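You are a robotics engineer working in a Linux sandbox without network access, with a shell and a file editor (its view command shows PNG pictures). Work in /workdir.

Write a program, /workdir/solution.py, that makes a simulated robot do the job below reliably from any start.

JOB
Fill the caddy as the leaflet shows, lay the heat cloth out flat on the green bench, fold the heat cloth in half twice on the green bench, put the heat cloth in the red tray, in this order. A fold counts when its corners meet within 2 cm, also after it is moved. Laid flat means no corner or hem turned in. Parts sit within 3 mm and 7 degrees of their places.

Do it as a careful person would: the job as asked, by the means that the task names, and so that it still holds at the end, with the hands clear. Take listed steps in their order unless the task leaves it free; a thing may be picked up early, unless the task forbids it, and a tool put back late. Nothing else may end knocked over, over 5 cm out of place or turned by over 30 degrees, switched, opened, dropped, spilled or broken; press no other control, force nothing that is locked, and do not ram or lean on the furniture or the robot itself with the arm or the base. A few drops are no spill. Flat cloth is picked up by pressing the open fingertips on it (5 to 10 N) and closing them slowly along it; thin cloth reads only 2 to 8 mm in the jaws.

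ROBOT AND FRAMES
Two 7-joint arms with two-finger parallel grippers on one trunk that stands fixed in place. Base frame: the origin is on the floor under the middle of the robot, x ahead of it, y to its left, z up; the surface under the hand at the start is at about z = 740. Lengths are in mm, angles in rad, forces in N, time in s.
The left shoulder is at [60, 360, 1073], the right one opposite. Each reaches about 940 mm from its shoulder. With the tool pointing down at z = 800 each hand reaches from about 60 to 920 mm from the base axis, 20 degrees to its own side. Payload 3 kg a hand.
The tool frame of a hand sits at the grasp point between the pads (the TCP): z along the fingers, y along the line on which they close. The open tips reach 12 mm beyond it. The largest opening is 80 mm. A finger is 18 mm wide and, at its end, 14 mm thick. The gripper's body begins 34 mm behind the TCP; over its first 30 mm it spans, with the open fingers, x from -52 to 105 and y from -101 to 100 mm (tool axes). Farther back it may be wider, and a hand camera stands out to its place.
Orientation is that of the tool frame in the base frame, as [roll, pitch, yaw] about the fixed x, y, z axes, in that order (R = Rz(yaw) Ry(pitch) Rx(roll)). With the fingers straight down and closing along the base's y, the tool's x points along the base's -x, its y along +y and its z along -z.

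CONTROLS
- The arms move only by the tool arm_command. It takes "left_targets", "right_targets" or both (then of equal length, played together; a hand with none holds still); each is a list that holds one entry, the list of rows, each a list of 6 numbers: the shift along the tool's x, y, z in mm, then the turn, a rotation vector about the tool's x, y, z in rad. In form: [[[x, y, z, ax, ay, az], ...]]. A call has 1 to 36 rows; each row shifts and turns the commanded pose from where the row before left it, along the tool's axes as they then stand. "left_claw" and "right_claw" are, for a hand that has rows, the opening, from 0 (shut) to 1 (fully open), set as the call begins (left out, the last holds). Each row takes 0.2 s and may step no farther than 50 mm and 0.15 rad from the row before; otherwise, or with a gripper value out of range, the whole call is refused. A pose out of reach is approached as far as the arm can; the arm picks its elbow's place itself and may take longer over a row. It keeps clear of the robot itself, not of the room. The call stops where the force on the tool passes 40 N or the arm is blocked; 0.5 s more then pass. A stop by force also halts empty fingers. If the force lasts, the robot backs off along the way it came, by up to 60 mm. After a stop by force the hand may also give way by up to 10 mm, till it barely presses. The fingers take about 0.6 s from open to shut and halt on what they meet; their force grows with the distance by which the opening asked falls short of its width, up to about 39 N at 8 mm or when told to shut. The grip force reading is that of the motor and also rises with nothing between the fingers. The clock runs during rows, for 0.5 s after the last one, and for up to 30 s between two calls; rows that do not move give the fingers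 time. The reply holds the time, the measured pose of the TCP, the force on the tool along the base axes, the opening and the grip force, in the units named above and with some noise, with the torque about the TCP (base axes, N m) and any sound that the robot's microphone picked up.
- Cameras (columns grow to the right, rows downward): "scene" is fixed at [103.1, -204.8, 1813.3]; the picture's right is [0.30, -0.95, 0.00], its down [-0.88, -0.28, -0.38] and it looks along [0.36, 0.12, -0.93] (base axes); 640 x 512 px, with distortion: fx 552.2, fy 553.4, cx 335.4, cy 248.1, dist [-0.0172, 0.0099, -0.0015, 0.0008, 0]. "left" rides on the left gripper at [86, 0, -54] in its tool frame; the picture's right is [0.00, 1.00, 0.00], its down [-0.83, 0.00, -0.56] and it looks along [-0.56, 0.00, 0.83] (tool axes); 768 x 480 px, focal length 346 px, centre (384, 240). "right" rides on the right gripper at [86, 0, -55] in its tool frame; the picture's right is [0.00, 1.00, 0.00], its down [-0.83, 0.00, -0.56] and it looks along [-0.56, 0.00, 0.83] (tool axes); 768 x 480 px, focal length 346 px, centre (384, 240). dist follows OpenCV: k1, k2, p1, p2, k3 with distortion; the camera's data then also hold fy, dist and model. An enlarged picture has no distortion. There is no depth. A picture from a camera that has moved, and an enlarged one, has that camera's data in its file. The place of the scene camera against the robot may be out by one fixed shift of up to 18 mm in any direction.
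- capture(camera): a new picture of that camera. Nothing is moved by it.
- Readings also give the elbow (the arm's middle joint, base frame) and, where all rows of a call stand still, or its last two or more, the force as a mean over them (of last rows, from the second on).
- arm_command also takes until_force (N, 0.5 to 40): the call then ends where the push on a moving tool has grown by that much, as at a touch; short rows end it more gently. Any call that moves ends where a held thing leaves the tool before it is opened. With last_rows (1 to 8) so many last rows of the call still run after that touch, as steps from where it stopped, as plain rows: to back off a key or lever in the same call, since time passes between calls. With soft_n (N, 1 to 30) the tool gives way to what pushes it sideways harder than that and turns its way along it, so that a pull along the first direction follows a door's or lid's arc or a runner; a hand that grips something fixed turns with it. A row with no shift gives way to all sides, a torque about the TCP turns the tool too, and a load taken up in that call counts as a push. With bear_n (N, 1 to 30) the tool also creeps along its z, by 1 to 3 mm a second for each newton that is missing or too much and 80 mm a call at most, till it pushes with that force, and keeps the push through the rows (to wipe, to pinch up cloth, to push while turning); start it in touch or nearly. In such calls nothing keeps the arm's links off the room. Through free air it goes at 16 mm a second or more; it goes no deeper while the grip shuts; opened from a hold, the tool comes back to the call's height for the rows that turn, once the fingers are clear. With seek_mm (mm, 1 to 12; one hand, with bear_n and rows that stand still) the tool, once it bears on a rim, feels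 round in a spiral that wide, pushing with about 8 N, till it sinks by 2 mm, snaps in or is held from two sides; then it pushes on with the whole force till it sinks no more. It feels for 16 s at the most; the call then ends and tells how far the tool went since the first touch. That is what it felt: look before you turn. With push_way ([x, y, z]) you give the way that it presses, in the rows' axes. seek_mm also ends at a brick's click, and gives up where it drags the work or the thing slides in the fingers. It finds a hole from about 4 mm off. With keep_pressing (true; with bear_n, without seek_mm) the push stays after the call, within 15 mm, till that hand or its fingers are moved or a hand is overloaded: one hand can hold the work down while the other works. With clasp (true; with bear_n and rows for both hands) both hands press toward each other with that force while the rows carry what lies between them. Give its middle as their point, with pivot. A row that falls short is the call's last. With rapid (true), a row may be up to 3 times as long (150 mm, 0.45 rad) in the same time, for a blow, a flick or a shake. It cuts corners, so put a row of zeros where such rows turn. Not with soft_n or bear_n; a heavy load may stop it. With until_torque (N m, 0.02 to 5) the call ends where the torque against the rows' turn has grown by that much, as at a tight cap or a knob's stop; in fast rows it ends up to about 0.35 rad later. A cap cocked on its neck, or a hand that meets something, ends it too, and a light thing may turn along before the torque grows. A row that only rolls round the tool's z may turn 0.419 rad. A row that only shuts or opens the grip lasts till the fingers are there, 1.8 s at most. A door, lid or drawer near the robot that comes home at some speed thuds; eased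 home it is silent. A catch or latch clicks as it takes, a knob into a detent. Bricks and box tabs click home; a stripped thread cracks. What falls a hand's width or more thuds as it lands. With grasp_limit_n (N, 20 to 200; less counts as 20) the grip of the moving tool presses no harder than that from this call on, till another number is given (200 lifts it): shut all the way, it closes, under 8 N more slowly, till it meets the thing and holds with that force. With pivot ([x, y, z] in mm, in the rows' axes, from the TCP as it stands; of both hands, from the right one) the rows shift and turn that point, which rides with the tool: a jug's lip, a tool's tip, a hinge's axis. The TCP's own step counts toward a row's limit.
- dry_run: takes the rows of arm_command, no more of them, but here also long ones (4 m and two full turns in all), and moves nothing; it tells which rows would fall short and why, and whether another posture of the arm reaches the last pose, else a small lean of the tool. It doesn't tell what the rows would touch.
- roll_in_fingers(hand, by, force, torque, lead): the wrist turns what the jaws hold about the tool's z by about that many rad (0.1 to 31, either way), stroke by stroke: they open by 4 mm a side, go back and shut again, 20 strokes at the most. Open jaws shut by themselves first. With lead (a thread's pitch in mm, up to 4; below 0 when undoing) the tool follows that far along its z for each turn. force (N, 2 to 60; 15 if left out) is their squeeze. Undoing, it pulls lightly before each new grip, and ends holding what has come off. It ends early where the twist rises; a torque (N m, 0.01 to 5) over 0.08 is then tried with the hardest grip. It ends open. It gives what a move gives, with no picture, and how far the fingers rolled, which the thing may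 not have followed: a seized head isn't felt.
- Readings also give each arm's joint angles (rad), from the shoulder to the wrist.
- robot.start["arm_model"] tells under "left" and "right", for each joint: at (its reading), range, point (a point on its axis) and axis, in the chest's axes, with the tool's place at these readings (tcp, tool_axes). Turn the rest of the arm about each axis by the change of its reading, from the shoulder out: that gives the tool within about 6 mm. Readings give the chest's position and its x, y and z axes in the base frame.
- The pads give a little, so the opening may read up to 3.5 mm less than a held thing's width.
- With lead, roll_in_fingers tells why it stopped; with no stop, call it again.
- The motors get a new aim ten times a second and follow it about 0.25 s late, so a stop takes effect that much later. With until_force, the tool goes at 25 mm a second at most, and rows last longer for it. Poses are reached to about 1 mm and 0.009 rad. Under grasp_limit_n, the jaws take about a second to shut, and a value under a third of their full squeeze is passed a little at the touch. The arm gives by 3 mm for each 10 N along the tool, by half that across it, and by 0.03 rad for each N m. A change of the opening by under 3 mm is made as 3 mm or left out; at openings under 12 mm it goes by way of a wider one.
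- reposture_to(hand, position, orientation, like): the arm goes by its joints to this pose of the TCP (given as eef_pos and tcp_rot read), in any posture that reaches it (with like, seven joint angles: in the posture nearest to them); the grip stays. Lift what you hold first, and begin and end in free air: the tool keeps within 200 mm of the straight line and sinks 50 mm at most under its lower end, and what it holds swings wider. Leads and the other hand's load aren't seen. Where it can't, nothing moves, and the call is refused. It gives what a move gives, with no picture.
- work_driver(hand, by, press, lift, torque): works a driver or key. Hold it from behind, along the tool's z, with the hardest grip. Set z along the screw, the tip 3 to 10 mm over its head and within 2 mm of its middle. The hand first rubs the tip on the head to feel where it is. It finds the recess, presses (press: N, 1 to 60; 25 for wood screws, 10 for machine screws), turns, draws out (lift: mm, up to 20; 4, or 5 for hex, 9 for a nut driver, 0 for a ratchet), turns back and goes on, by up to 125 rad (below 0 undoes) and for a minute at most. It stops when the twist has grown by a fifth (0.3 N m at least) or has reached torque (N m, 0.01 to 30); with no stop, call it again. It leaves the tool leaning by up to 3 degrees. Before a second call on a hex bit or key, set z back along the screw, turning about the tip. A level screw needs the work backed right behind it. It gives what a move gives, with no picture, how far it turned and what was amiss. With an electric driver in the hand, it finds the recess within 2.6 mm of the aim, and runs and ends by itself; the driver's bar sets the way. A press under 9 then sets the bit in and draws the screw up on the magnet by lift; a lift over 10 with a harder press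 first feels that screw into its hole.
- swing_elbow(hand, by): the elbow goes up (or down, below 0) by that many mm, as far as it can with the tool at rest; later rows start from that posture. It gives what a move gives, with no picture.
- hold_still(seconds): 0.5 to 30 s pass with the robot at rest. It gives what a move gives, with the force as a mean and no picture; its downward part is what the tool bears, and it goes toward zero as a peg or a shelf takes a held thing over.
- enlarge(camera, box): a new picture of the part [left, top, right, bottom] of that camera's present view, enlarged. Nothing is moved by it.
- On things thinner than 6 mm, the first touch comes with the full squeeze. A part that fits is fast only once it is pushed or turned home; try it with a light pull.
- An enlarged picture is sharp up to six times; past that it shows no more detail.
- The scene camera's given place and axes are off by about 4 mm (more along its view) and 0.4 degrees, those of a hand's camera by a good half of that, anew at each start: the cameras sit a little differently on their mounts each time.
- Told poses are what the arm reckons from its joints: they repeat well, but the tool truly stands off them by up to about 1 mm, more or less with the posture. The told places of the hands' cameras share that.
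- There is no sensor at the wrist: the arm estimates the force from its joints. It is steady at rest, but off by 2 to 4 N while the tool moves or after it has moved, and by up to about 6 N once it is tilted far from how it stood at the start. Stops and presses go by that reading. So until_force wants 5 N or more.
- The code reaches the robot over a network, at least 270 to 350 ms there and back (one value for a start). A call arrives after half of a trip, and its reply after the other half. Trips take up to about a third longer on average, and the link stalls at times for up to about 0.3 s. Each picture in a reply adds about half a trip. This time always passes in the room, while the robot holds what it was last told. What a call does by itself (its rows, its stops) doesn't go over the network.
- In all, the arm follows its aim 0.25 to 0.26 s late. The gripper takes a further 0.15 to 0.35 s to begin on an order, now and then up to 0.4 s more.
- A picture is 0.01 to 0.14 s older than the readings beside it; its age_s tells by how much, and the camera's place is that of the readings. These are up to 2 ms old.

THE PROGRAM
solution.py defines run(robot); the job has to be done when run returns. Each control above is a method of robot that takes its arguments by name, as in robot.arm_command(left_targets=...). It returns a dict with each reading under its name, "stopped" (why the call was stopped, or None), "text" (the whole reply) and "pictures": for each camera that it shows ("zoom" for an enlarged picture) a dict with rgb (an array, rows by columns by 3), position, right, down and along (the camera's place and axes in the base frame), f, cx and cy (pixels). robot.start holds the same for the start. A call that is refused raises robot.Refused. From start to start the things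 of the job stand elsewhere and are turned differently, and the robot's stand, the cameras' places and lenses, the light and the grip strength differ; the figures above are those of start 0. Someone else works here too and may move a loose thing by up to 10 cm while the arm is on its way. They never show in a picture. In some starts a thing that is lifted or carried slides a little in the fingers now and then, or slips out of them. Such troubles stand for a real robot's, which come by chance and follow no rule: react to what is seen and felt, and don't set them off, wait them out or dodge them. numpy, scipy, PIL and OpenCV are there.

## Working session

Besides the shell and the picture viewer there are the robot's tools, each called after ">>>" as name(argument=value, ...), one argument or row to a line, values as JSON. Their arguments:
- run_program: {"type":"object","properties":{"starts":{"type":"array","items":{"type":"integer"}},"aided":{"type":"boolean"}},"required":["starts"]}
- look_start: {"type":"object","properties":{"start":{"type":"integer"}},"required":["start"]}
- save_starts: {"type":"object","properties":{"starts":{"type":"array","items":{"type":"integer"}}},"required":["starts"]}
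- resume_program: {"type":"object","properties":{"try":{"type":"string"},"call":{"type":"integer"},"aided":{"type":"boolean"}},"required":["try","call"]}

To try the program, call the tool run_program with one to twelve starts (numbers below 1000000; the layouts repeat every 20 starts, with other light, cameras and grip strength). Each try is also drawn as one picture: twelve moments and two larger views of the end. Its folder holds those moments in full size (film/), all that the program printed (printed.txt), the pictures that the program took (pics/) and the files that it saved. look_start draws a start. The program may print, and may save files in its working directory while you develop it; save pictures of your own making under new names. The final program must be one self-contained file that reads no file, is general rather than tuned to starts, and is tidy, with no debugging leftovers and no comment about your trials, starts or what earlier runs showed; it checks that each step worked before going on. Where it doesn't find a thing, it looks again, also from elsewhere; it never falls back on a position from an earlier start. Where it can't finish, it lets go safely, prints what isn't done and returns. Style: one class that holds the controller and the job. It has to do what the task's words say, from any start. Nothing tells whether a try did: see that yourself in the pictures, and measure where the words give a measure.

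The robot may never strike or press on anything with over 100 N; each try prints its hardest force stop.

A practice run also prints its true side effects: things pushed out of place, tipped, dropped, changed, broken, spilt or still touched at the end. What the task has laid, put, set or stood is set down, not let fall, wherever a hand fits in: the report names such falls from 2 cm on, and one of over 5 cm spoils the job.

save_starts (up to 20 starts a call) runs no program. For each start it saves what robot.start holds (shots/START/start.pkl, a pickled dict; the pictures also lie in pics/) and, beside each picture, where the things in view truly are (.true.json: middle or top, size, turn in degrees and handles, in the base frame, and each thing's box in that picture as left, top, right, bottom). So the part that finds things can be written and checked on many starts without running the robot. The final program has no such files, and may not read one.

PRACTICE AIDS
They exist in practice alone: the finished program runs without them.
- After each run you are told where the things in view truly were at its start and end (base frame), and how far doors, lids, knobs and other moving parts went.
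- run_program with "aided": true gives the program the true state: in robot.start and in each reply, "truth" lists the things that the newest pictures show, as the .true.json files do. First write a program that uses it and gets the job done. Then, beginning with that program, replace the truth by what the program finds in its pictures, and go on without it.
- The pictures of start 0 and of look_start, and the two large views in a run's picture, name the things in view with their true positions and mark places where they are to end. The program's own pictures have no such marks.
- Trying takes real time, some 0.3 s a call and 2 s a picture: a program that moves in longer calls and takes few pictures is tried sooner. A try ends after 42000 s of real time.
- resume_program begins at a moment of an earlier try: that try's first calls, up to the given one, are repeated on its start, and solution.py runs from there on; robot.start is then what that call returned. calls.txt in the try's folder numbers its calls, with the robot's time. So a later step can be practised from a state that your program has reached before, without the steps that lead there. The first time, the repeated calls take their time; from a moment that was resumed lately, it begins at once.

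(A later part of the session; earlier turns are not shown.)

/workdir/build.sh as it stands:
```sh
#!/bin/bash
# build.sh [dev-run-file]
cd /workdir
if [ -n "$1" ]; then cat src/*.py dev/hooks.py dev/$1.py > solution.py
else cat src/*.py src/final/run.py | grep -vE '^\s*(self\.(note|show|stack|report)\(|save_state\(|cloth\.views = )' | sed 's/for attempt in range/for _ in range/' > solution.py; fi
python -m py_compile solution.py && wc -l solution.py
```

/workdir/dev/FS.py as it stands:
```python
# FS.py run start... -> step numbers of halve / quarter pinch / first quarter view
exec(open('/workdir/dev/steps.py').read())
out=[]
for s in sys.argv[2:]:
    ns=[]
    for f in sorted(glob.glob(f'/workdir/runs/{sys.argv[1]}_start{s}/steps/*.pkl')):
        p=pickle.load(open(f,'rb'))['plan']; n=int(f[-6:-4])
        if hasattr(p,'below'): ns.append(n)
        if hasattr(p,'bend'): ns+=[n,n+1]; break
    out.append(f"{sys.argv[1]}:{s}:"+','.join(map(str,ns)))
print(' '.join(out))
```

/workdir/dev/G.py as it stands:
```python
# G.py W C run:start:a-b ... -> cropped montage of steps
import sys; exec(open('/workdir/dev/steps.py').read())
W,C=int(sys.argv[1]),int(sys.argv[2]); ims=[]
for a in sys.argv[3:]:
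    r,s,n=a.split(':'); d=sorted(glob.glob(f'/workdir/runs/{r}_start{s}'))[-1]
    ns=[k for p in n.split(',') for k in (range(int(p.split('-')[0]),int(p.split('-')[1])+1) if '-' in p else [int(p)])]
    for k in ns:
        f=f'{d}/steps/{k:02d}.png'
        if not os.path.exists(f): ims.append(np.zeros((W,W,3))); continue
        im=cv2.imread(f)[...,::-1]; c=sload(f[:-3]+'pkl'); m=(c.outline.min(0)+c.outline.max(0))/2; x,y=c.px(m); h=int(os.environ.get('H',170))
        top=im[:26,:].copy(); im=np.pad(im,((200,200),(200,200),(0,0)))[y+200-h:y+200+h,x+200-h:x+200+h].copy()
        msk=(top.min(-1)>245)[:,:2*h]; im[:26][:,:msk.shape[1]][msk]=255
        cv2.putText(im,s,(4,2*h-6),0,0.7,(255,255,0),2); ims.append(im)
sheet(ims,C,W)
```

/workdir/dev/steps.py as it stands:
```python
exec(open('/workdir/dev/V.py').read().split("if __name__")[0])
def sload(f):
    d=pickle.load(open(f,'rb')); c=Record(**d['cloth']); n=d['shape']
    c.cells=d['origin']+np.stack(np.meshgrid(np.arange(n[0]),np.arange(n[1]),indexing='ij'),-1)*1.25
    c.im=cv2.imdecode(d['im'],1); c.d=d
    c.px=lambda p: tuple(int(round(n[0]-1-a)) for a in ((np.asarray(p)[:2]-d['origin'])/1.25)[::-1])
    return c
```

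```bash
cd /workdir && cat dev/FL2.py | head -30; diff bak/src_155/60_cloth.py src/60_cloth.py; diff bak/src_155/35_cloth_plans.py src/35_cloth_plans.py
```

```text
exec(open('/workdir/dev/steps.py').read()); import re
for r in sys.argv[1:]:
  for d in sorted(glob.glob(f'/workdir/runs/{r}_start*')):
    o=[]; L=open(d+'/log.txt').read()
    for f in sorted(glob.glob(d+'/steps/*.pkl')):
        c=sload(f); p=c.d['plan']; n=int(f[-6:-4])
        if hasattr(p,'below'): break
        X=np.array(c.d['truth']['own_corners']); S=side_lengths(X[:,:2])
        st=''
        if c.share>0.85:
            F=find_flaws(c); w=max(F,key=lambda f:f.lack) if F else None; cs=find_corners(c)[0]
            st=(('c' if norm(cs-w.place).min()<w.lack+12 else 'h')+f'{w.lack:.0f}'+('T' if w.tent else '')) if w else '-'
        else: st=f'{c.share:.1f}'[1:]
        seg=L[L.index(f'STEP {n} '):].split('STEP')[1]; lay=re.search(r'lay (-?1) (\d+)',seg)
        a='FLAT' if p is None else ('p' if p.track[0,2]-p.track[-1,2]>3 else 's') if hasattr(p,'track') else ('F' if lay and int(lay[2])%12==5 else 'L' if lay else 'X')+''.join(q.kind[0] for q in p.pinches.values())
        o.append(st+(':'+a if len(a)==1 else ' ['+a+']'))
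        if p is None: break
    print(d[-3:],' '.join(o))
157c157
<         for side, reach, aside in product((way, -way), range(125 if flip else 147, 0, -12), (0, -20)):
---
>         for side, reach, aside, most in product((way, -way), range(125 if flip else 147, 0, -12), (0, -20), (430, 380)):
160c160
<             run = next((run for run in range(380, 330, -10) if self.room_at(end - ahead * run + hem).min() > 5), 330)
---
>             run = next((run for run in range(most, 330, -10) if self.room_at(end - ahead * run + hem).min() > 5), 330)
162c162
<             paths = {hand: laying_path(hand, pose[:2], pose[3], -ahead * run, 1075, self.obstacles(), pose[4] * (span < 260))
---
>             paths = {hand: laying_path(hand, pose[:2], pose[3], -ahead * run, 1066, self.obstacles(), pose[4] * (span < 260))
174c174,175
<                 and self.move({hand: path[1:-1] for hand, path in paths.items()})):
---
>                 and self.move({hand: path[1:3] for hand, path in paths.items()}, step=20)
>                 and self.move({hand: path[3:-1] for hand, path in paths.items()})):
258,259c259,260
<         have been held, and the next holds are deep. A flaw is pressed and stroked in turn. What stays after that
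<         is turned in underneath; for that the cloth is laid the other side up.
---
>         have been held, and the next holds are deep. A steep tent is pressed open. What is turned in underneath is
>         left to trail once more; if it stays, the cloth is laid the other side up, where it can be stroked open.
265c266,271
<         place, rubbed, hung, share, flip = self.spot_cloth(), [], 0, 0, False
---
>         def chances(flaw):
>             if not flipped and (flat and flaw.lack < 7 and flaw.height < 14 if flaw.tent else flaw.height < 9):
>                 return 0
>             return 1 if flat or flaw.lack < 5 else 3 if flaw.height > 11 else 2
> 
>         place, rubbed, hung, share, flip, flipped = self.spot_cloth(), [], 0, 0, False, False
270c276,277
<             lack = max((flaw.lack for flaw in flaws), default=0)
---
>             worst = max(flaws, key=lambda flaw: flaw.lack, default=None)
>             lack = worst.lack if worst else 0
273c280
<             due = [flaw for flaw in flaws if len(tries(flaw)) < (1 if flat or flaw.lack < 5 else 3 if flaw.height > 11 else 2)]
---
>             due = [flaw for flaw in flaws if len(tries(flaw)) < chances(flaw)]
276c283
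<                 flaw.stroked = not tries(flaw)[-1].stroked if tries(flaw) else flip or not flaw.tent
---
>                 flaw.stroked = not tries(flaw)[-1].stroked if tries(flaw) and flipped else flip or not flaw.tent
283c290,291
<                 flip = nearly and hung > 0 and (hung > 1 or lack < 30 or max(flaws, key=lambda flaw: flaw.lack).height < 12)
---
>                 pressed_in = bool(worst and tries(worst) and (lack < 30 or worst.height < 12))
>                 flip = nearly and hung + pressed_in > 1
285c293,296
<                 pinches = self.relay(cloth, find_holds(cloth, deep), flip)
---
>                 holds = find_holds(cloth, deep)
>                 for hold in holds:
>                     hold.worth *= 0.75 if nearly and lack > 9 and (hold.place - worst.place) @ worst.way > -60 else 1
>                 pinches = self.relay(cloth, holds, flip)
287,289c298,301
<                     wide = len(pinches) == 2 and norm(pinches['left'].place - pinches['right'].place) > 245
<                     place, rubbed, hung = self.square[:2], [], 1 if flip else hung + (wide and not deep and cloth.share > 0.45 or nearly)
<                     share = 0 if deep else cloth.share
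---
>                     corners = [pinch.place for pinch in pinches.values() if pinch.kind == 'corner']
>                     wide = len(corners) == 2 and norm(corners[0] - corners[1]) > 245 and cloth.share > 0.45
>                     place, rubbed, hung = self.square[:2], [], 1 if flip else hung + (wide and not deep or nearly)
>                     share, flipped = 0 if deep else cloth.share, flipped or flip
72c72,75
<     """The slanting way on which a hand lays hanging cloth down at a place, or None if it has no room."""
---
>     """The slanting way on which a hand lays hanging cloth down at a place, or None if it has no room.
> 
>     It is shallow at first, so that the lower hem trails by the time that it touches.
>     """
74,75c77,78
<         path = np.array([air_pose(hand, place + back * share, 765 + (height - 765) * share, yaw, end[4:])
<                          for share in (1, 0.75, 0.5, 0.25)]
---
>         path = np.array([air_pose(hand, place + back * share, 765 + (height - 765) * rise, yaw, end[4:])
>                          for share, rise in ((1, 1), (0.88, 0.96), (0.75, 0.83), (0.5, 0.55), (0.25, 0.27))]
185c188
<     The ridge of a tent is first pressed inward and down.
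---
>     The ridge of a tent is pressed inward and down, first beside the flaw, where it is more open.
190,191c193,196
<     return track(flaw.place, flaw.way, [(ridge, height + 6), (ridge - 1, height), (0.3 * ridge - 12, 0.55 * height)]
<                  + pat(-17, 0.7) + [(flaw.lack * share - 17, 0.9) for share in (0.25, 0.5, 0.75, 1, 1, 1)])
---
>     press = [(ridge, height + 6), (ridge - 1, height), (0.3 * ridge - 12, 0.55 * height)] + pat(-17, 0.7)
>     pull = [(flaw.lack * share - 17, 0.9) for share in (0.25, 0.5, 0.75, 1, 1, 1)]
>     return np.vstack([track(flaw.place + flaw.hem * 24, flaw.way, press + [(-17, height + 6)]),
>                       track(flaw.place, flaw.way, press + pull)])
233,234c238,242
< def halving_plans(middles, room_at, points):
<     """Ways to pinch both ends of a middle line of the flat cloth and lay it folded at a place, best first."""
---
> def halving_plans(middles, held, room_at, points):
>     """Ways to pinch both ends of a middle line of the flat cloth and lay it folded at a place, best first.
> 
>     The half toward the way held, whose hem the fingers have bent down, is best on top.
>     """
240c248,249
<         angles = facing_angle + np.add.outer((0, -20, 20, -45, 45, -70, 70, 90), (0, 180)).ravel()
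---
>         sides = (0, 180) if heading(facing_angle) @ held < 0.5 else (180, 0)
>         angles = facing_angle + np.add.outer(sides, (0, -20, 20, -45, 45, -70, 70, 90)).ravel()
278c287
<                   for behind in (320, 290, 260) for run, turn in ((470, 110), (450, 100), (420, 90), (390, 80))]
---
>                   for behind in (320, 290, 260) for run, turn in ((505, 110), (470, 110), (450, 100), (420, 90))]
```

```bash
cd /workdir && python dev/FL2.py 156; echo; python dev/FL2.py 155; echo; python dev/FL2.py 152
```

```text
332 .3 [Lch] .6 [Lcc] h11:s c0:s c0 [FLAT]
333 .4 [Lcc] h11 [Lcc] c13T:p - [FLAT]
334 .3 [Lch] c35T [Lcc] c9T:p c10T:p - [FLAT]
335 .4 [Lcc] h14T [Lcc] h12T:p - [FLAT]
336 .3 [Xcc] .4 [Lcc] c57 [Lcc] c5T:p c16:p c16:p c16 [Lcc] c14T:p c16:p c16 [Fcc] c13T:s c12:s c13:s c5 [FLAT]
337 .3 [Lch] c64 [Lcc] c27 [Lcc] c27 [Xcc] c27 [Xcc] c27 [Fhc] c59T:s c67T:s c20T:s c7:s c6:s c5 [FLAT]
338 .4 [Lcc] h44 [Lch] h40T:p h30:p h37T:p h40T:p h36T:p h37T:p h32:p h28:s h30 [Lcc] c18:p c18:p c18 [Fcc]
339 .3 [Lch] .8 [Lcc] c14T [Lcc] c11T:p c4:s - [FLAT]
340 .4 [Lch] .8 [Lcc] c16 [Lcc] h18:p c5:s c17 [Fcc] h20:s c13:s c12:s c12:s c8:s c4:s c4 [FLAT]
341 .4 [Lcc] .6 [Lcc] c4:s - [FLAT]
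343 .3 [Lch] c65T [Lcc] c18:p c20:p c16:s c15:p c14 [Lcc] h11:p c15:s h27:p c15 [Fcc] c10:s c7:s h7:s c0:s c0:s c0 [Fcc]
347 .3 [Lhc] .4 [Lch] .8 [Lcc] .8 [Lcc] .8 [Lcc] .8 [Lcc] .8 [Lcc] h49T:p c33T:p c18:p c17T:p c15T:p c14T [Fch] h67T:s c10:s

320 .4 [Lch] c56 [Lcc] h3T:p c1:s - [FLAT]
321 .4 [Lch] c51 [Lcc] h12T:p h13T:p - [FLAT]
322 .3 [Lch] c44T [Lcc] c13T:p c8T:p - [FLAT]
323 .3 [Lch] .8 [Lch] h39T:p c27T:p h31T:p c33T:p c503T [Lcc] c7:s c6:s c2:s c2 [FLAT]
324 .3 [Lcc] h30 [Lcc] c4:p - [FLAT]
325 .4 [Lch] c50T [Lcc] c15:p c16:p c16:s c16:p c13 [Fcc] c5:s c3:s c0:s c10:s c10:s c4 [FLAT]
326 .4 [Lch] h15T [Lcc] c9T:p - [FLAT]
327 .3 [Xcc] .3 [Lcc] h14T [Lcc] c12T:p c19:s c14T [Fcc] h17:s c17:s c4:s c1:s c4 [FLAT]
328 .3 [Lcc] h28 [Lcc] c12T:p - [FLAT]
329 .3 [Lcc] h14T [Lcc] c3T:p - [FLAT]
330 .3 [Lch] .8 [Lcc] h21:s h20:p h12:s h13:p h13:s h11 [Fcc] h30:s c46T:s h6:s c6:s c6:s c3:s c4:s c3 [FLAT]
331 .4 [Lch] .8 [Lhc] .7 [Lcc] h18T:p h16T:p c0:s - [FLAT]

300 .4 [Lch] c39T [Lcc] - [FLAT]
301 .4 [Lch] c45 [Lcc] c13T:p - [FLAT]
302 .3 [Lhc] .4 [Lhh] .5 [Lcc] c24T:p h24:s h18:s h13:s h13:s h13:s h13:p h10:s - [Fcc] c9:s c7:s c2:s c2:s c0 [Fcc] - [Fcc] h12:s h12:s h12:s h13:s c2 [FLAT]
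303 .3 [Lch] .8 [Lcc] c13T:p c1:s - [FLAT]
304 
305 .4 [Lch] c247 [Lcc] c18T:p c18T:p c18T:p c17T:p c16:s c16:s c16:p c16:p c16:p c16:p c16 [Fhc] h31:s .8:s .8 [Lhc] c53T:p c227 [Lch] .8:p .8:p .8:p .8 [Lch] .8:s c409T [Lch] c77 [Lcc] c22T:p c19T:p c22:p c22:p
306 .4 [Lch] h15T:s h18T:s h16T:p h13:s h11:p h10T:p h11 [Lcc] c13T:p c3T:p - [FLAT]
307 .3 [Lcc] h24 [Lcc] h27T:p h26T:s h35T:s h38T:s h37T [Xcc] h36T:s h30T [Fcc] h43:s h29:s h33T:s h0:s - [FLAT]
308 .3 [Lcc] h31 [Lcc] c11T:p c10:s c10 [Fcc] c11:s c11:s c3 [Fcc] h19:s h16T:s h12:s h16:s h14:p h16:s h28:p h27T:s h28T:s h25 [Fcc] h41T:s c7:s c7:s c6:s c6:s c5 [FLAT]
309 .3 [Lcc] h12:s h16:s h16T:s h16T:s h16:p h13 [Lcc] c12T:p - [Fcc] c8:s c3:s c0:s c0:s c0 [FLAT]
310 .3 [Lch] c68T [Lcc] c13T:p c6T:p c12:p c12 [Fcc] c8:s c8:s c7:s c4:s c4 [FLAT]
313 .4 [Lcc] h18T:p h15T:p h13T:p h17:s c16T [Lcc] h24:p h21T:s h26T:p h25T:s h25T:s h21T:s h19:s h20T [Fcc] c8:s c7:s c6:s c6:s h0:s h2:s c0 [FLAT]
```

```bash
cd /workdir; python dev/FS.py 156 337 340 341 332; for s in 337 340 341 332; do grep -E "halve to|ironed|FOLDED 330|ragged" runs/156_start$s/log.txt | head -5 | cut -c1-200; done
```

```text
156:337:13 156:340:14,16,17 156:341:5,7,8 156:332:6,8,9
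[1048] halve to [ 570.   -110.     85.39] {2, 3}
[1090] ironed ('', [13, 49]) [0.0, 0.0]
[1112] FOLDED 330.0 False [166. 171. 340. 352.] [6.0, 14.0] ('', [13, 49])
[1137] halve to [430.   -90.   202.02] {2, 3}
[1175] ironed ('', [14, 30]) [0.0, 0.0]
[1198] FOLDED 330.0 True [167. 168. 336. 340.] [15.0, 19.0] ('', [14, 30])
[1203] ragged 92 [ 569. -212.] -23 13.0 15.0
[1206] ragged 93 [444.  99.] 68 17.0 19.0
[584] halve to [490.   -70.   182.05] {0, 1}
[616] ironed ('', [6, 27]) [0.0, 0.0]
[639] FOLDED 330.0 True [166. 169. 332. 339.] [8.0, 5.0] ('', [7, 27])
[644] ragged 58 [ 562. -248.] -47 7.12 8.0
[647] ragged 59 [571.  85.] 44 4.12 5.0
[672] halve to [430.   -70.   181.76] {0, 3}
[709] ironed ('', [8, 9]) [0.0, 0.0]
[732] FOLDED 330.0 True [166. 171. 338. 340.] [6.0, 9.0] ('', [8, 9])
[737] ragged 65 [ 520. -235.] -43 5.1 6.0
[740] ragged 66 [511. 102.] 47 7.0 9.0
```

```bash
cd /workdir && H=230 python dev/G.py 330 4 156:341:3,4,5,7 156:340:14,16 156:337:13,15 && grep -E "STEP (5|6|7) " runs/156_start341/log.txt | cut -c1-300
```

```text
[584] STEP 5 [[356.0, 237.0, 741.0], [378.0, -97.0, 741.0], [696.0, -86.0, 742.0], [692.0, 246.0, 746.0]] {'right': (([535., -75., 752.,  92.,   0.,   0.]), 45), 'left': (([525., 229., 752., -88.,   0.,   0.]), 45)}
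[639] STEP 6 [[566.0, 86.0, 741.0], [537.0, -248.0, 743.0], [564.0, -247.0, 741.0], [572.0, 86.0, 745.0]] None
[660] STEP 7 [[566.0, 86.0, 741.0], [537.0, -248.0, 743.0], [564.0, -247.0, 741.0], [572.0, 86.0, 745.0]] {'right': (([416., -76., 755., 180.,  22.,   0.]), 42)}
```

View /workdir/v/m.png

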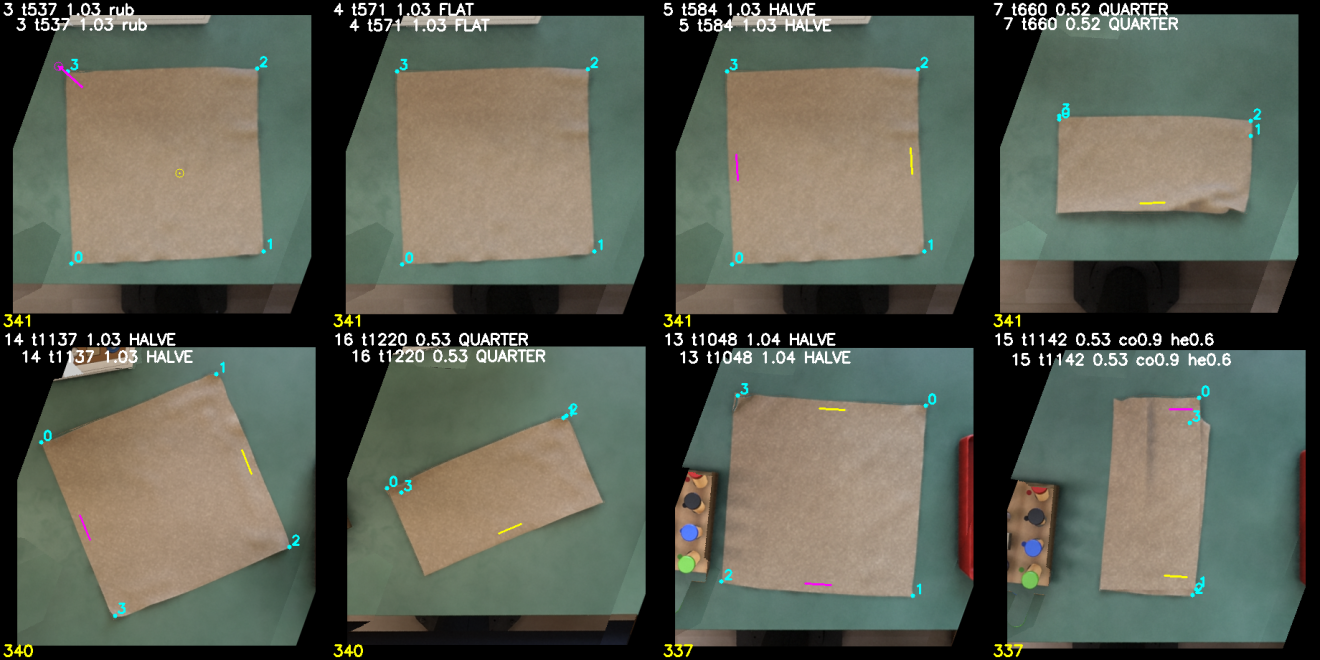

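```bash
cd /workdir && ls dev/run_*; cat src/40_control.py; sed -n 1,75p src/50_caddy.py
```

```text
dev/run_all.py
dev/run_caddy.py
dev/run_draws.py
dev/run_drop.py
dev/run_fold.py
dev/run_force.py
dev/run_hang.py
dev/run_lab.py
dev/run_lab0.py
dev/run_lab2.py
dev/run_look.py
dev/run_mid.py
dev/run_relays.py
dev/run_resume.py
dev/run_rev.py
dev/run_rub.py
dev/run_slant.py
dev/run_spread.py
dev/run_sweep.py
dev/run_sym.py
dev/run_tent.py
dev/run_var.py
dev/run_wide.py
dev/run_x.py


class Unfinished(Exception):
    """A step of the job could not be done."""


class Job:
    """The controller of both arms, and the job that it does with them."""

    def __init__(self, robot):
        self.robot = robot
        self.readings = robot.hold_still(seconds=0.5)
        self.cameras = {hand: self.camera_on(hand) for hand in SHOULDERS}
        self.parking = {'left': tool_pose((400, 330), 1080, -40), 'right': tool_pose((400, -350), 1080, 20)}
        self.bench = self.leaflet = self.tray = self.tray_home = self.caddy = self.covered = self.square = None
        self.held = None   # the part that was last taken
        self.loose = []    # parts that stand on the bench
        self.seated = []   # parts that stand in the caddy
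        self.failures = []  # poses of parts, and of the tool, at which a part could not be taken
        self.avoided = []  # places at which a pinch caught no cloth, or did no good
        self.released = []  # places at which the cloth was last let go

    # ------------------------------------------------------------ moving

    def pose(self, hand):
        """The tool's pose, with its yaw counted on through the turns that the wrist has made."""
        turn = Rotation.from_euler('xyz', self.readings[hand + '_tcp_rot']) * DOWN.inv()
        pose = np.r_[self.readings[hand + '_eef_pos'], turn.as_euler('ZYX', degrees=True)]
        twist = np.degrees(self.readings[hand + '_joint angles'][6]) * (1 if hand == 'left' else -1)
        rough = bearing(wrist_offset(hand, pose)) + twist
        pose[3] = rough + wrap(pose[3] - rough)
        return pose

    def poses(self):
        return {hand: self.pose(hand) for hand in SHOULDERS}

    def width(self, hand):
        return self.readings[hand + '_gripper_width']

    def force(self, hand):
        return np.array(self.readings[hand + '_wrist_force'])

    def steps(self, paths, step):
        """The hands' common way through their paths, as poses by row and hand. All end together."""
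        ways = [np.vstack([self.pose(hand), path]) for hand, path in paths.items()]
        corners = np.stack([np.pad(way, ((max(map(len, ways)) - len(way), 0), (0, 0)), 'edge') for way in ways], 1)
        poses = [corners[0]]
        for start, end in zip(corners, corners[1:]):
            turn = (orientation(start).inv() * orientation(start + (end - start) / 100)).magnitude() * 100
            count = max(norm(end[:, :3] - start[:, :3]).max() / step, turn.max() / 0.14, 0.5)
            poses.extend(np.linspace(start, end, int(np.ceil(count)) + 1)[1:])
        return np.array(poses)

    def move(self, paths, step=48.0, opening=None, rest=0, **options):
        """Lead each hand through its pose or list of poses. False if stopped or left short."""
        poses = self.steps(paths, step)
        poses = np.concatenate([poses] + [poses[-1:]] * rest)
        for first in range(0, len(poses) - 1, 36):
            command = dict(options)
            for index, hand in enumerate(paths):
                command[hand + '_targets'] = [rows_between(poses[first:first + 37, index])]
                if opening is not None:
                    command[hand + '_claw'] = (opening[hand] if isinstance(opening, dict) else opening) / 80
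            self.readings = self.robot.arm_command(**command)
            goals = poses[first:first + 37][-1]
            missed = max(norm(self.pose(hand)[:3] - goal[:3]) for hand, goal in zip(paths, goals))
            if self.readings['stopped'] or missed > 12:
                return False
        return True

    def grip(self, hands, opening, rows=1, **options):
        """Set the opening of hands that stand still, or with None keep it."""
        for hand in hands:
            options[hand + '_targets'] = [[[0.0] * 6] * rows]
            if opening is not None:
                options[hand + '_claw'] = opening / 80
        self.readings = self.robot.arm_command(**options)

    def can_follow(self, paths):
        """Whether the arms can go along these paths from where they are."""
        poses = self.steps(paths, 48.0)
        poses = poses[np.unique(np.linspace(0, len(poses) - 1, 37).astype(int))]
        rows = {hand + '_targets': [rows_between(poses[:, index])] for index, hand in enumerate(paths)}
        try:
            return 'every row is in reach' in self.robot.dry_run(**rows)['text']
        except self.robot.Refused:
            return False

    def way(self, hand, start, goal, height):
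        """Poses that lead up to a height at least, across within reach, and down to a goal."""
        def slow_climb(pose, top):  # among the things on the bench the rows are short
            return [raised(pose, level) for level in np.arange(pose[2] + 22, min(top - 10, 930), 22)]

        ends = raised([start, goal], 0)
        ends[:, 2] = np.maximum([start[2], goal[2]], height)
        count = 2 + int(max(norm(ends[1, :3] - ends[0, :3]) / 44, np.abs(ends[1, 3:] - ends[0, 3:]).sum() / 7.8))
        level = within_reach(hand, np.linspace(*ends, count))
        if self.leaflet is not None and height < LEAFLET_TOP + 40:
            if clearance(level, 60, leaflet_points(self.leaflet)).min() < 15:
                return self.way(hand, start, goal, height + 30)
        return np.vstack(slow_climb(start, ends[0, 2]) + [level] + slow_climb(goal, ends[1, 2])[::-1] + [goal])

    def travel(self, hand, goal, height, opening=None):
        """Go to a pose over the top of things, and come to rest there."""
        return self.move({hand: self.way(hand, self.pose(hand), goal, height)}, opening=opening, rest=1)

    def reach(self, hand, goal, height, opening=None):
        """Travel with an empty hand. Where the arm jams, give it its usual posture, then the other arm too."""
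        for jammed in ([], [hand], [OTHER[hand], hand]):
            for arm in jammed:
                self.reset_posture(arm)
            if self.travel(hand, goal, height, opening):
                return
        raise Unfinished(f'the {hand} hand cannot get to {np.round(goal[:3])}')

    def reset_posture(self, hand):
        self.move({hand: within_reach(hand, raised([self.pose(hand)], max(self.pose(hand)[2], 1090)))})
        home = tool_pose(SHOULDERS[hand] + (400, 0, 0), 1120)
        with suppress(self.robot.Refused):
            self.readings = self.robot.reposture_to(
                hand=hand, position=home[:3].tolist(), orientation=orientation(home).as_euler('xyz').tolist(),
                like=[0.1, 0.0, 0.1, 2.2, 0.0, 1.0, 0.2])

    # ------------------------------------------------------------ looking

    def tool(self, hand):
        return self.pose(hand)[:3], orientation(self.pose(hand))

    def camera_on(self, hand):
        """How a hand's camera sits on its tool."""
        view = make_view(self.robot.capture(camera=hand)['pictures'][hand], self.tool(hand), self.width(hand))
        tcp, turn = self.tool(hand)
        return Record(offset=turn.inv().apply(view.position - tcp), axes=turn.inv().as_matrix() @ view.axes,
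                      focal=view.focal, centre=view.centre, size=np.array(view.rgb.shape[1::-1]),
                      error=np.zeros(6), cast=None)

    def look(self, hand, target=None, half=0.0):
        """A view of a hand's camera: all of it, or enlarged to a half width around a target."""
        camera, (tcp, turn) = self.cameras[hand], self.tool(hand)
        if target is None:
            picture = self.robot.capture(camera=hand)['pictures'][hand]
        else:
            local = (turn.inv().apply(target - tcp) - camera.offset) @ camera.axes
            size = np.minimum(camera.size * half * camera.focal / local[2] / camera.size[1], camera.size / 2)
            middle = np.clip(camera.centre + camera.focal * local[:2] / local[2], size, camera.size - size)
            frame = np.r_[middle - size, middle + size].round().astype(int).tolist()
            picture = self.robot.enlarge(camera=hand, box=frame)['pictures']['zoom']
        view = make_view(picture, (tcp, turn), self.width(hand))
        view.cast = camera.cast
        mount(view, camera.error)
        return view

    def look_from(self, place, height, pitch=34.0, yaw=0.0, target=None, half=0.0, hand='left'):
        """A view with a hand's camera at a place; a pitch of 34 makes it look straight down."""
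        if not self.has_cloth(OTHER[hand]):
            self.park(OTHER[hand])
        pose = pose_with(self.cameras[hand].offset, at(place, height), tool_pose(place, 0, yaw, pitch))
        self.reach(hand, within_reach(hand, pose[None])[0], min(pose[2], 1060), opening=80)
        return self.look(hand, target, half)

    def park(self, hand):
        """Take a hand out of the way; first straight away from the other one, if that is near."""
        pose, away = self.pose(hand), self.pose(hand)[:3] - self.pose(OTHER[hand])[:3]
        if norm(pose[:3] - self.parking[hand][:3]) > 20:
            if norm(away) < 230:
                aside = pose + np.r_[unit(away[:2]) * 100, 0, 0.4 * (OUTWARD[hand] - pose[3]), 0, 0]
                self.travel(hand, raised(aside, max(pose[2], 930)), 930)
            self.reach(hand, self.parking[hand], 1000, opening=80)
            if self.readings[hand + '_elbow'][2] < 1320:
                self.note('swing', hand, self.readings[hand + '_elbow'])
                with suppress(self.robot.Refused):
                    self.readings = self.robot.swing_elbow(hand=hand, by=1400 - self.readings[hand + '_elbow'][2])
                self.note('swung', self.readings[hand + '_elbow'])

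    def things(self, but=None):
        """Points on each thing that rises high above the bench."""
        return ([caddy_points(self.caddy), leaflet_points(self.leaflet)]
                + [part_points(part.name, part.pose) for part in self.loose if part is not but]
                + [part_points(part.name, self.hole_pose(part.hole), HOLE_FLOOR) for part in self.seated])

    def obstacles(self, but=None):
        return np.vstack(self.things(but) + [tray_points(self.tray)])

    # ------------------------------------------------------------ filling the caddy

    def survey(self, shift=0.0):
        """Views of the whole work area, with the bench, the leaflet, the tray and the caddy found in them."""
        views = [self.look_from((x - shift / 2, y + shift), 1230, pitch) for x, y, pitch in (
            (450, -20, 34), (450, 250, 34), (450, 520, 34), (570, 540, 15), (570, 300, 15), (570, 60, 15))]
        self.cameras['left'].cast = colour_cast(views)
        for view in views:
            view.cast = self.cameras['left'].cast
        self.bench = find_bench(views)
        self.leaflet = find_leaflet(views, self.bench)
        self.tray = find_tray(views, self.bench)
        self.parking['right'][1] = max(self.tray[1] - 60, -480)
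        self.caddy, _ = find_caddy(views, self.bench, (220, -250), (900, 720))
        cells = grid((200, -300), (900, 700), 10).reshape(-1, 2)
        self.covered = cells[blend(views, 'bench', at(cells, BENCH))[0] < 0.3]
        return views

    def calibrate_camera(self):
        """Use the caddy as a target, to learn how the left camera truly sits on its mount."""
        views = []
        for yaw, side, height in ((0, -90, 1040), (0, 50, 930), (-90, 0, 930), (-180, 0, 930)):
            self.reach('left', tool_pose(placed((-25, side), (*self.caddy[:2], yaw)), height, yaw), 930, opening=80)
            views.append(self.look('left', at(self.caddy, CADDY_TOP), 90))
        fit = calibrate(views, self.caddy)
        if fit is None:
            return None
        self.cameras['left'].error, self.caddy = fit
        return dot_colours(views, self.caddy)

    def room_at(self, cells):
        """How far places are from the caddy, the leaflet and the tray."""
        return np.min([gap(box(self.caddy, np.negative(CADDY_HALF), CADDY_HALF), cells),
                       gap(box(self.leaflet, (0, -210), (193, 210)), cells),
                       gap(box(self.tray, (-115, -115), (115, 115)), cells)], 0)

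    def find_loose(self, views, names):
        """Find the named parts where they stand on the bench."""
        cells = grid((200, -400), (900, 720), 2.5).reshape(-1, 2)
        cells = cells[(gap(self.bench, cells) < 0) & (self.room_at(cells) > 8)]
        for view in views:
            mount(view, self.cameras['left'].error)
        self.loose = [Record(name=name, pose=pose, sure=score > 0.5 and not self.failed_at(pose))
                      for name in dict.fromkeys(names)
                      for pose, score in find_parts(views, name, cells, names.count(name)) if score > 0.28]

    def failed_at(self, pose):
        """Whether a close look or a grip has already failed at about this place or tool pose."""
        return any(len(other) == len(pose) and norm((other - pose)[[0, 1, *range(3, len(pose))]]) < 30 for other in self.failures)

    def hole_pose(self, hole):
        return np.append(placed(hole, self.caddy), self.caddy[2])

    def fill_caddy(self):
        """Tubes by the dots at their holes, then the candles, the block and the glue."""
        for shift in (0, 50, -50):
            views = self.survey(shift)
            colours = self.calibrate_camera()
            if colours:
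                break
        else:
            raise Unfinished('the caddy was not found')
        places = dict(zip(colours, TUBE_HOLES))
        waiting = [Record(name=name, hole=hole, step=step, failures=0) for name, hole, step in zip(
            TUBE_COLOURS + ('candle', 'candle', 'block', 'glue'),
            [places[colour] for colour in TUBE_COLOURS] + CANDLE_HOLES + [BLOCK_HOLE, GLUE_HOLE],
            (1, 1, 1, 1, 2, 2, 3, 4))]
        self.find_loose(views, [slot.name for slot in waiting])
        while waiting:
            slot = min(waiting, key=lambda slot: (slot.step, slot.failures // 3))
            if self.seat_part(slot):
                waiting.remove(slot)
                self.seated.append(slot)
                waiting = waiting or self.empty_slots()
```

```bash
cd /workdir && cat dev/run_spread.py | head -30; sed -n 1,60p src/20_hand.py; cat dev/PR.py | head -20
```

```text
def run(robot):
    job = Job(Spy(robot))
    try:
        job.fill_caddy(); save_state(job); job.note('CADDY DONE')
        job.spread_cloth(6)
    except Unfinished as e: job.note('UNFINISHED', e)
    except Exception: job.note(traceback.format_exc()); print('CRASH')
    job.note('end')


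# ---------------------------------------------------------------- the hand and its ways
# A tool pose is (x, y, z, yaw, pitch, roll). With all angles zero the fingers point down, close
# along y, and the camera is on the robot's side. Pitch leans the wrist away from the camera.

DOWN = Rotation.from_euler('y', 180, degrees=True)
SHOULDERS = {'left': np.array([60.0, 360.0, 1073.0]), 'right': np.array([60.0, -360.0, 1073.0])}
OTHER = {'left': 'right', 'right': 'left'}
WRIST_REACH = (292.0, 768.0)
OUTWARD = {'left': -90.0, 'right': 90.0}  # yaws at which the hands face each other, cameras outward
LOOKING = {'left': 70.0, 'right': -70.0}  # yaws at which the cameras reach farthest across the bench
LEAFLET_TOP = BENCH + 265
CARRY = HOLE_FLOOR + TUBE.height + 28  # height at which the foot of a part clears all others


def orientation(poses):
    return Rotation.from_euler('ZYX', np.asarray(poses, float)[..., 3:], degrees=True) * DOWN


def tool_pose(place, height, yaw=0.0, pitch=0.0, roll=0.0):
    return np.array([place[0], place[1], height, yaw, pitch, roll], float)


def raised(poses, height):
    poses = np.array(poses, float)
    poses[..., 2] = height
    return poses


def pose_with(point, place, pose):
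    """The pose, shifted so that a point of the tool's frame comes to a place."""
    return np.r_[place - orientation(pose).apply(point), pose[3:]]


def rows_between(poses):
    """The rows of a command that leads through the poses."""
    turns = orientation(poses)
    back = turns[:-1].inv()
    return np.hstack([back.apply(np.diff(poses[:, :3], axis=0)), (back * turns[1:]).as_rotvec()]).tolist()


def wrist_offset(hand, poses):
    """From the shoulder to the wrist."""
    return poses[..., :3] - 210 * orientation(poses).apply(UP) - SHOULDERS[hand]


def strain(hand, poses):
    """How far poses go beyond the arm's easy range, in mm of reach or degrees of twist."""
    offset = wrist_offset(hand, poses)
    twist = (poses[..., 3] - bearing(offset.T)) * (1 if hand == 'left' else -1)
    return np.max([WRIST_REACH[0] - norm(offset), norm(offset) - WRIST_REACH[1], -200 - twist, twist - 110], 0)


def within_reach(hand, poses):
    """The poses, shifted toward or away from the shoulder as far as the arm needs it."""
    offset = wrist_offset(hand, poses)
    low, high = (np.sqrt(np.maximum(limit ** 2 - offset[:, 2] ** 2, 0)) for limit in WRIST_REACH)
    level = norm(offset[:, :2])
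    poses = poses.copy()
exec(open('/workdir/dev/steps.py').read()); import re
rows=[]
for r in sys.argv[1:]:
  for d in sorted(glob.glob(f'/workdir/runs/{r}_start*')):
    L=open(d+'/log.txt').read(); F=sorted(glob.glob(d+'/steps/*.pkl')); used=set()
    for f,g in zip(F,F[1:]):
        p=pickle.load(open(f,'rb'))['plan']; n=int(f[-6:-4])
        if hasattr(p,'below'): break
        if p is None or hasattr(p,'track') or len(p.pinches)<2: continue
        seg=L[L.index(f'STEP {n} '):].split('STEP')[1]; lay=re.search(r'lay (-?1) (\d+)',seg)
        if not lay: continue
        if int(lay[2])%12==5: break
        c,e=sload(f),sload(g); X=np.array(c.d['truth']['own_corners']); Y=np.array(e.d['truth']['own_corners'])
        taut=re.search(r'taut ([\d.]+)',seg)[1]
        for h,q in p.pinches.items():
            k=norm(X[:,:2]-q.place).argmin(); off=q.place-X[k,:2]
            if norm(off)>35: continue
            u=heading(q.along); again=k in used; used.add(k)
            if e.share<0.93: continue
            cs,tips,ways=find_corners(e); j=norm(cs-Y[k,:2]).argmin()
```

```bash
cd /workdir && cat dev/ms.sh; ls -t dev/run_*.py | head -5; cat $(ls -t dev/run_*.py | sed -n 3p) | head -60; ls runs/153*/ runs/153*/steps
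```

```text
#!/bin/bash
cd /workdir; cat dev/lab_s.py - > dev/run_lab2.py; ./build.sh run_lab2
dev/run_all.py
dev/run_draws.py
dev/run_lab2.py
dev/run_var.py
dev/run_x.py
SRC = '152'
def state(job, tag):
    c = job.see_cloth(job.square[:2]); job.show(c, None, tag)
    job.note('RESULT', tag, is_flat(c), side_lengths(find_corners(c)[1]).round(), [(f.place.round(), round(f.lack), round(f.height), 'T' * bool(f.tent)) for f in find_flaws(c)]); return c
def run(robot): guarded(restore(robot, SRC), body)
INSET = 25.0
def body(job):
    c = job.see_cloth(job.square[:2])
    for i in range(2):
        job.relay(c, find_holds(c)); c = state(job, 'inset')
runs/153_start308/:
calls.txt
film
film.png
log.txt
pics
printed.txt
solution.py
steps
views

runs/153_start308/steps:
01.pkl
01.png
02.pkl
02.png
03.pkl
03.png
04.pkl
04.png
```

```bash
cd /workdir && sed -n '/^SRC = /,$p' runs/153_start308/solution.py | tail -32; H=200 python dev/G.py 300 4 153:308:1,2,3,4
```

```text
SRC = '152'
def state(job, tag):
    c = job.see_cloth(job.square[:2]); job.show(c, None, tag)
    job.note('RESULT', tag, is_flat(c), side_lengths(find_corners(c)[1]).round(), [(f.place.round(), round(f.lack), round(f.height), 'T' * bool(f.tent)) for f in find_flaws(c)]); return c
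def run(robot): guarded(restore(robot, SRC), body)
def lay(self, paths):
    hands = list(paths)
    out = {h: np.r_[unit(p[-1, :2] - p[-2, :2]), 0, 0, 0, 0] for h, p in paths.items()}
    up = np.array([0, 0, 1, 0, 0, 0.])
    end = {h: p[-1] - 5 * up - 16 * out[h] for h, p in paths.items()}
    self.move({hand: path[0] for hand, path in paths.items()}, step=30, rest=3)
    self.move({h: np.vstack([p[1:-2], end[h] + 12 * out[h] + 26 * up]) for h, p in paths.items()})
    self.move({h: end[h] + 5 * up for h in hands}, step=8)
    self.note('laid', [self.width(h) for h in paths], self.truth())
    self.grip(hands, 14, rows=2)
    self.touch(end, dict.fromkeys(hands, -3))
    self.grip(hands, None, rows=3, bear_n=7)
    self.grip(hands, 46, rows=3, bear_n=7)
    self.note('opened', self.truth())
    self.move({h: self.pose(h) + 18 * out[h] for h in hands}, step=4)
    self.note('dragged', self.truth())
    self.rise(hands)
Job.lay = lay
def body(job):
    c = job.see_cloth(job.square[:2])
    for i in range(2):
        job.relay(c, find_holds(c, True)); c = state(job, 'deep')
```

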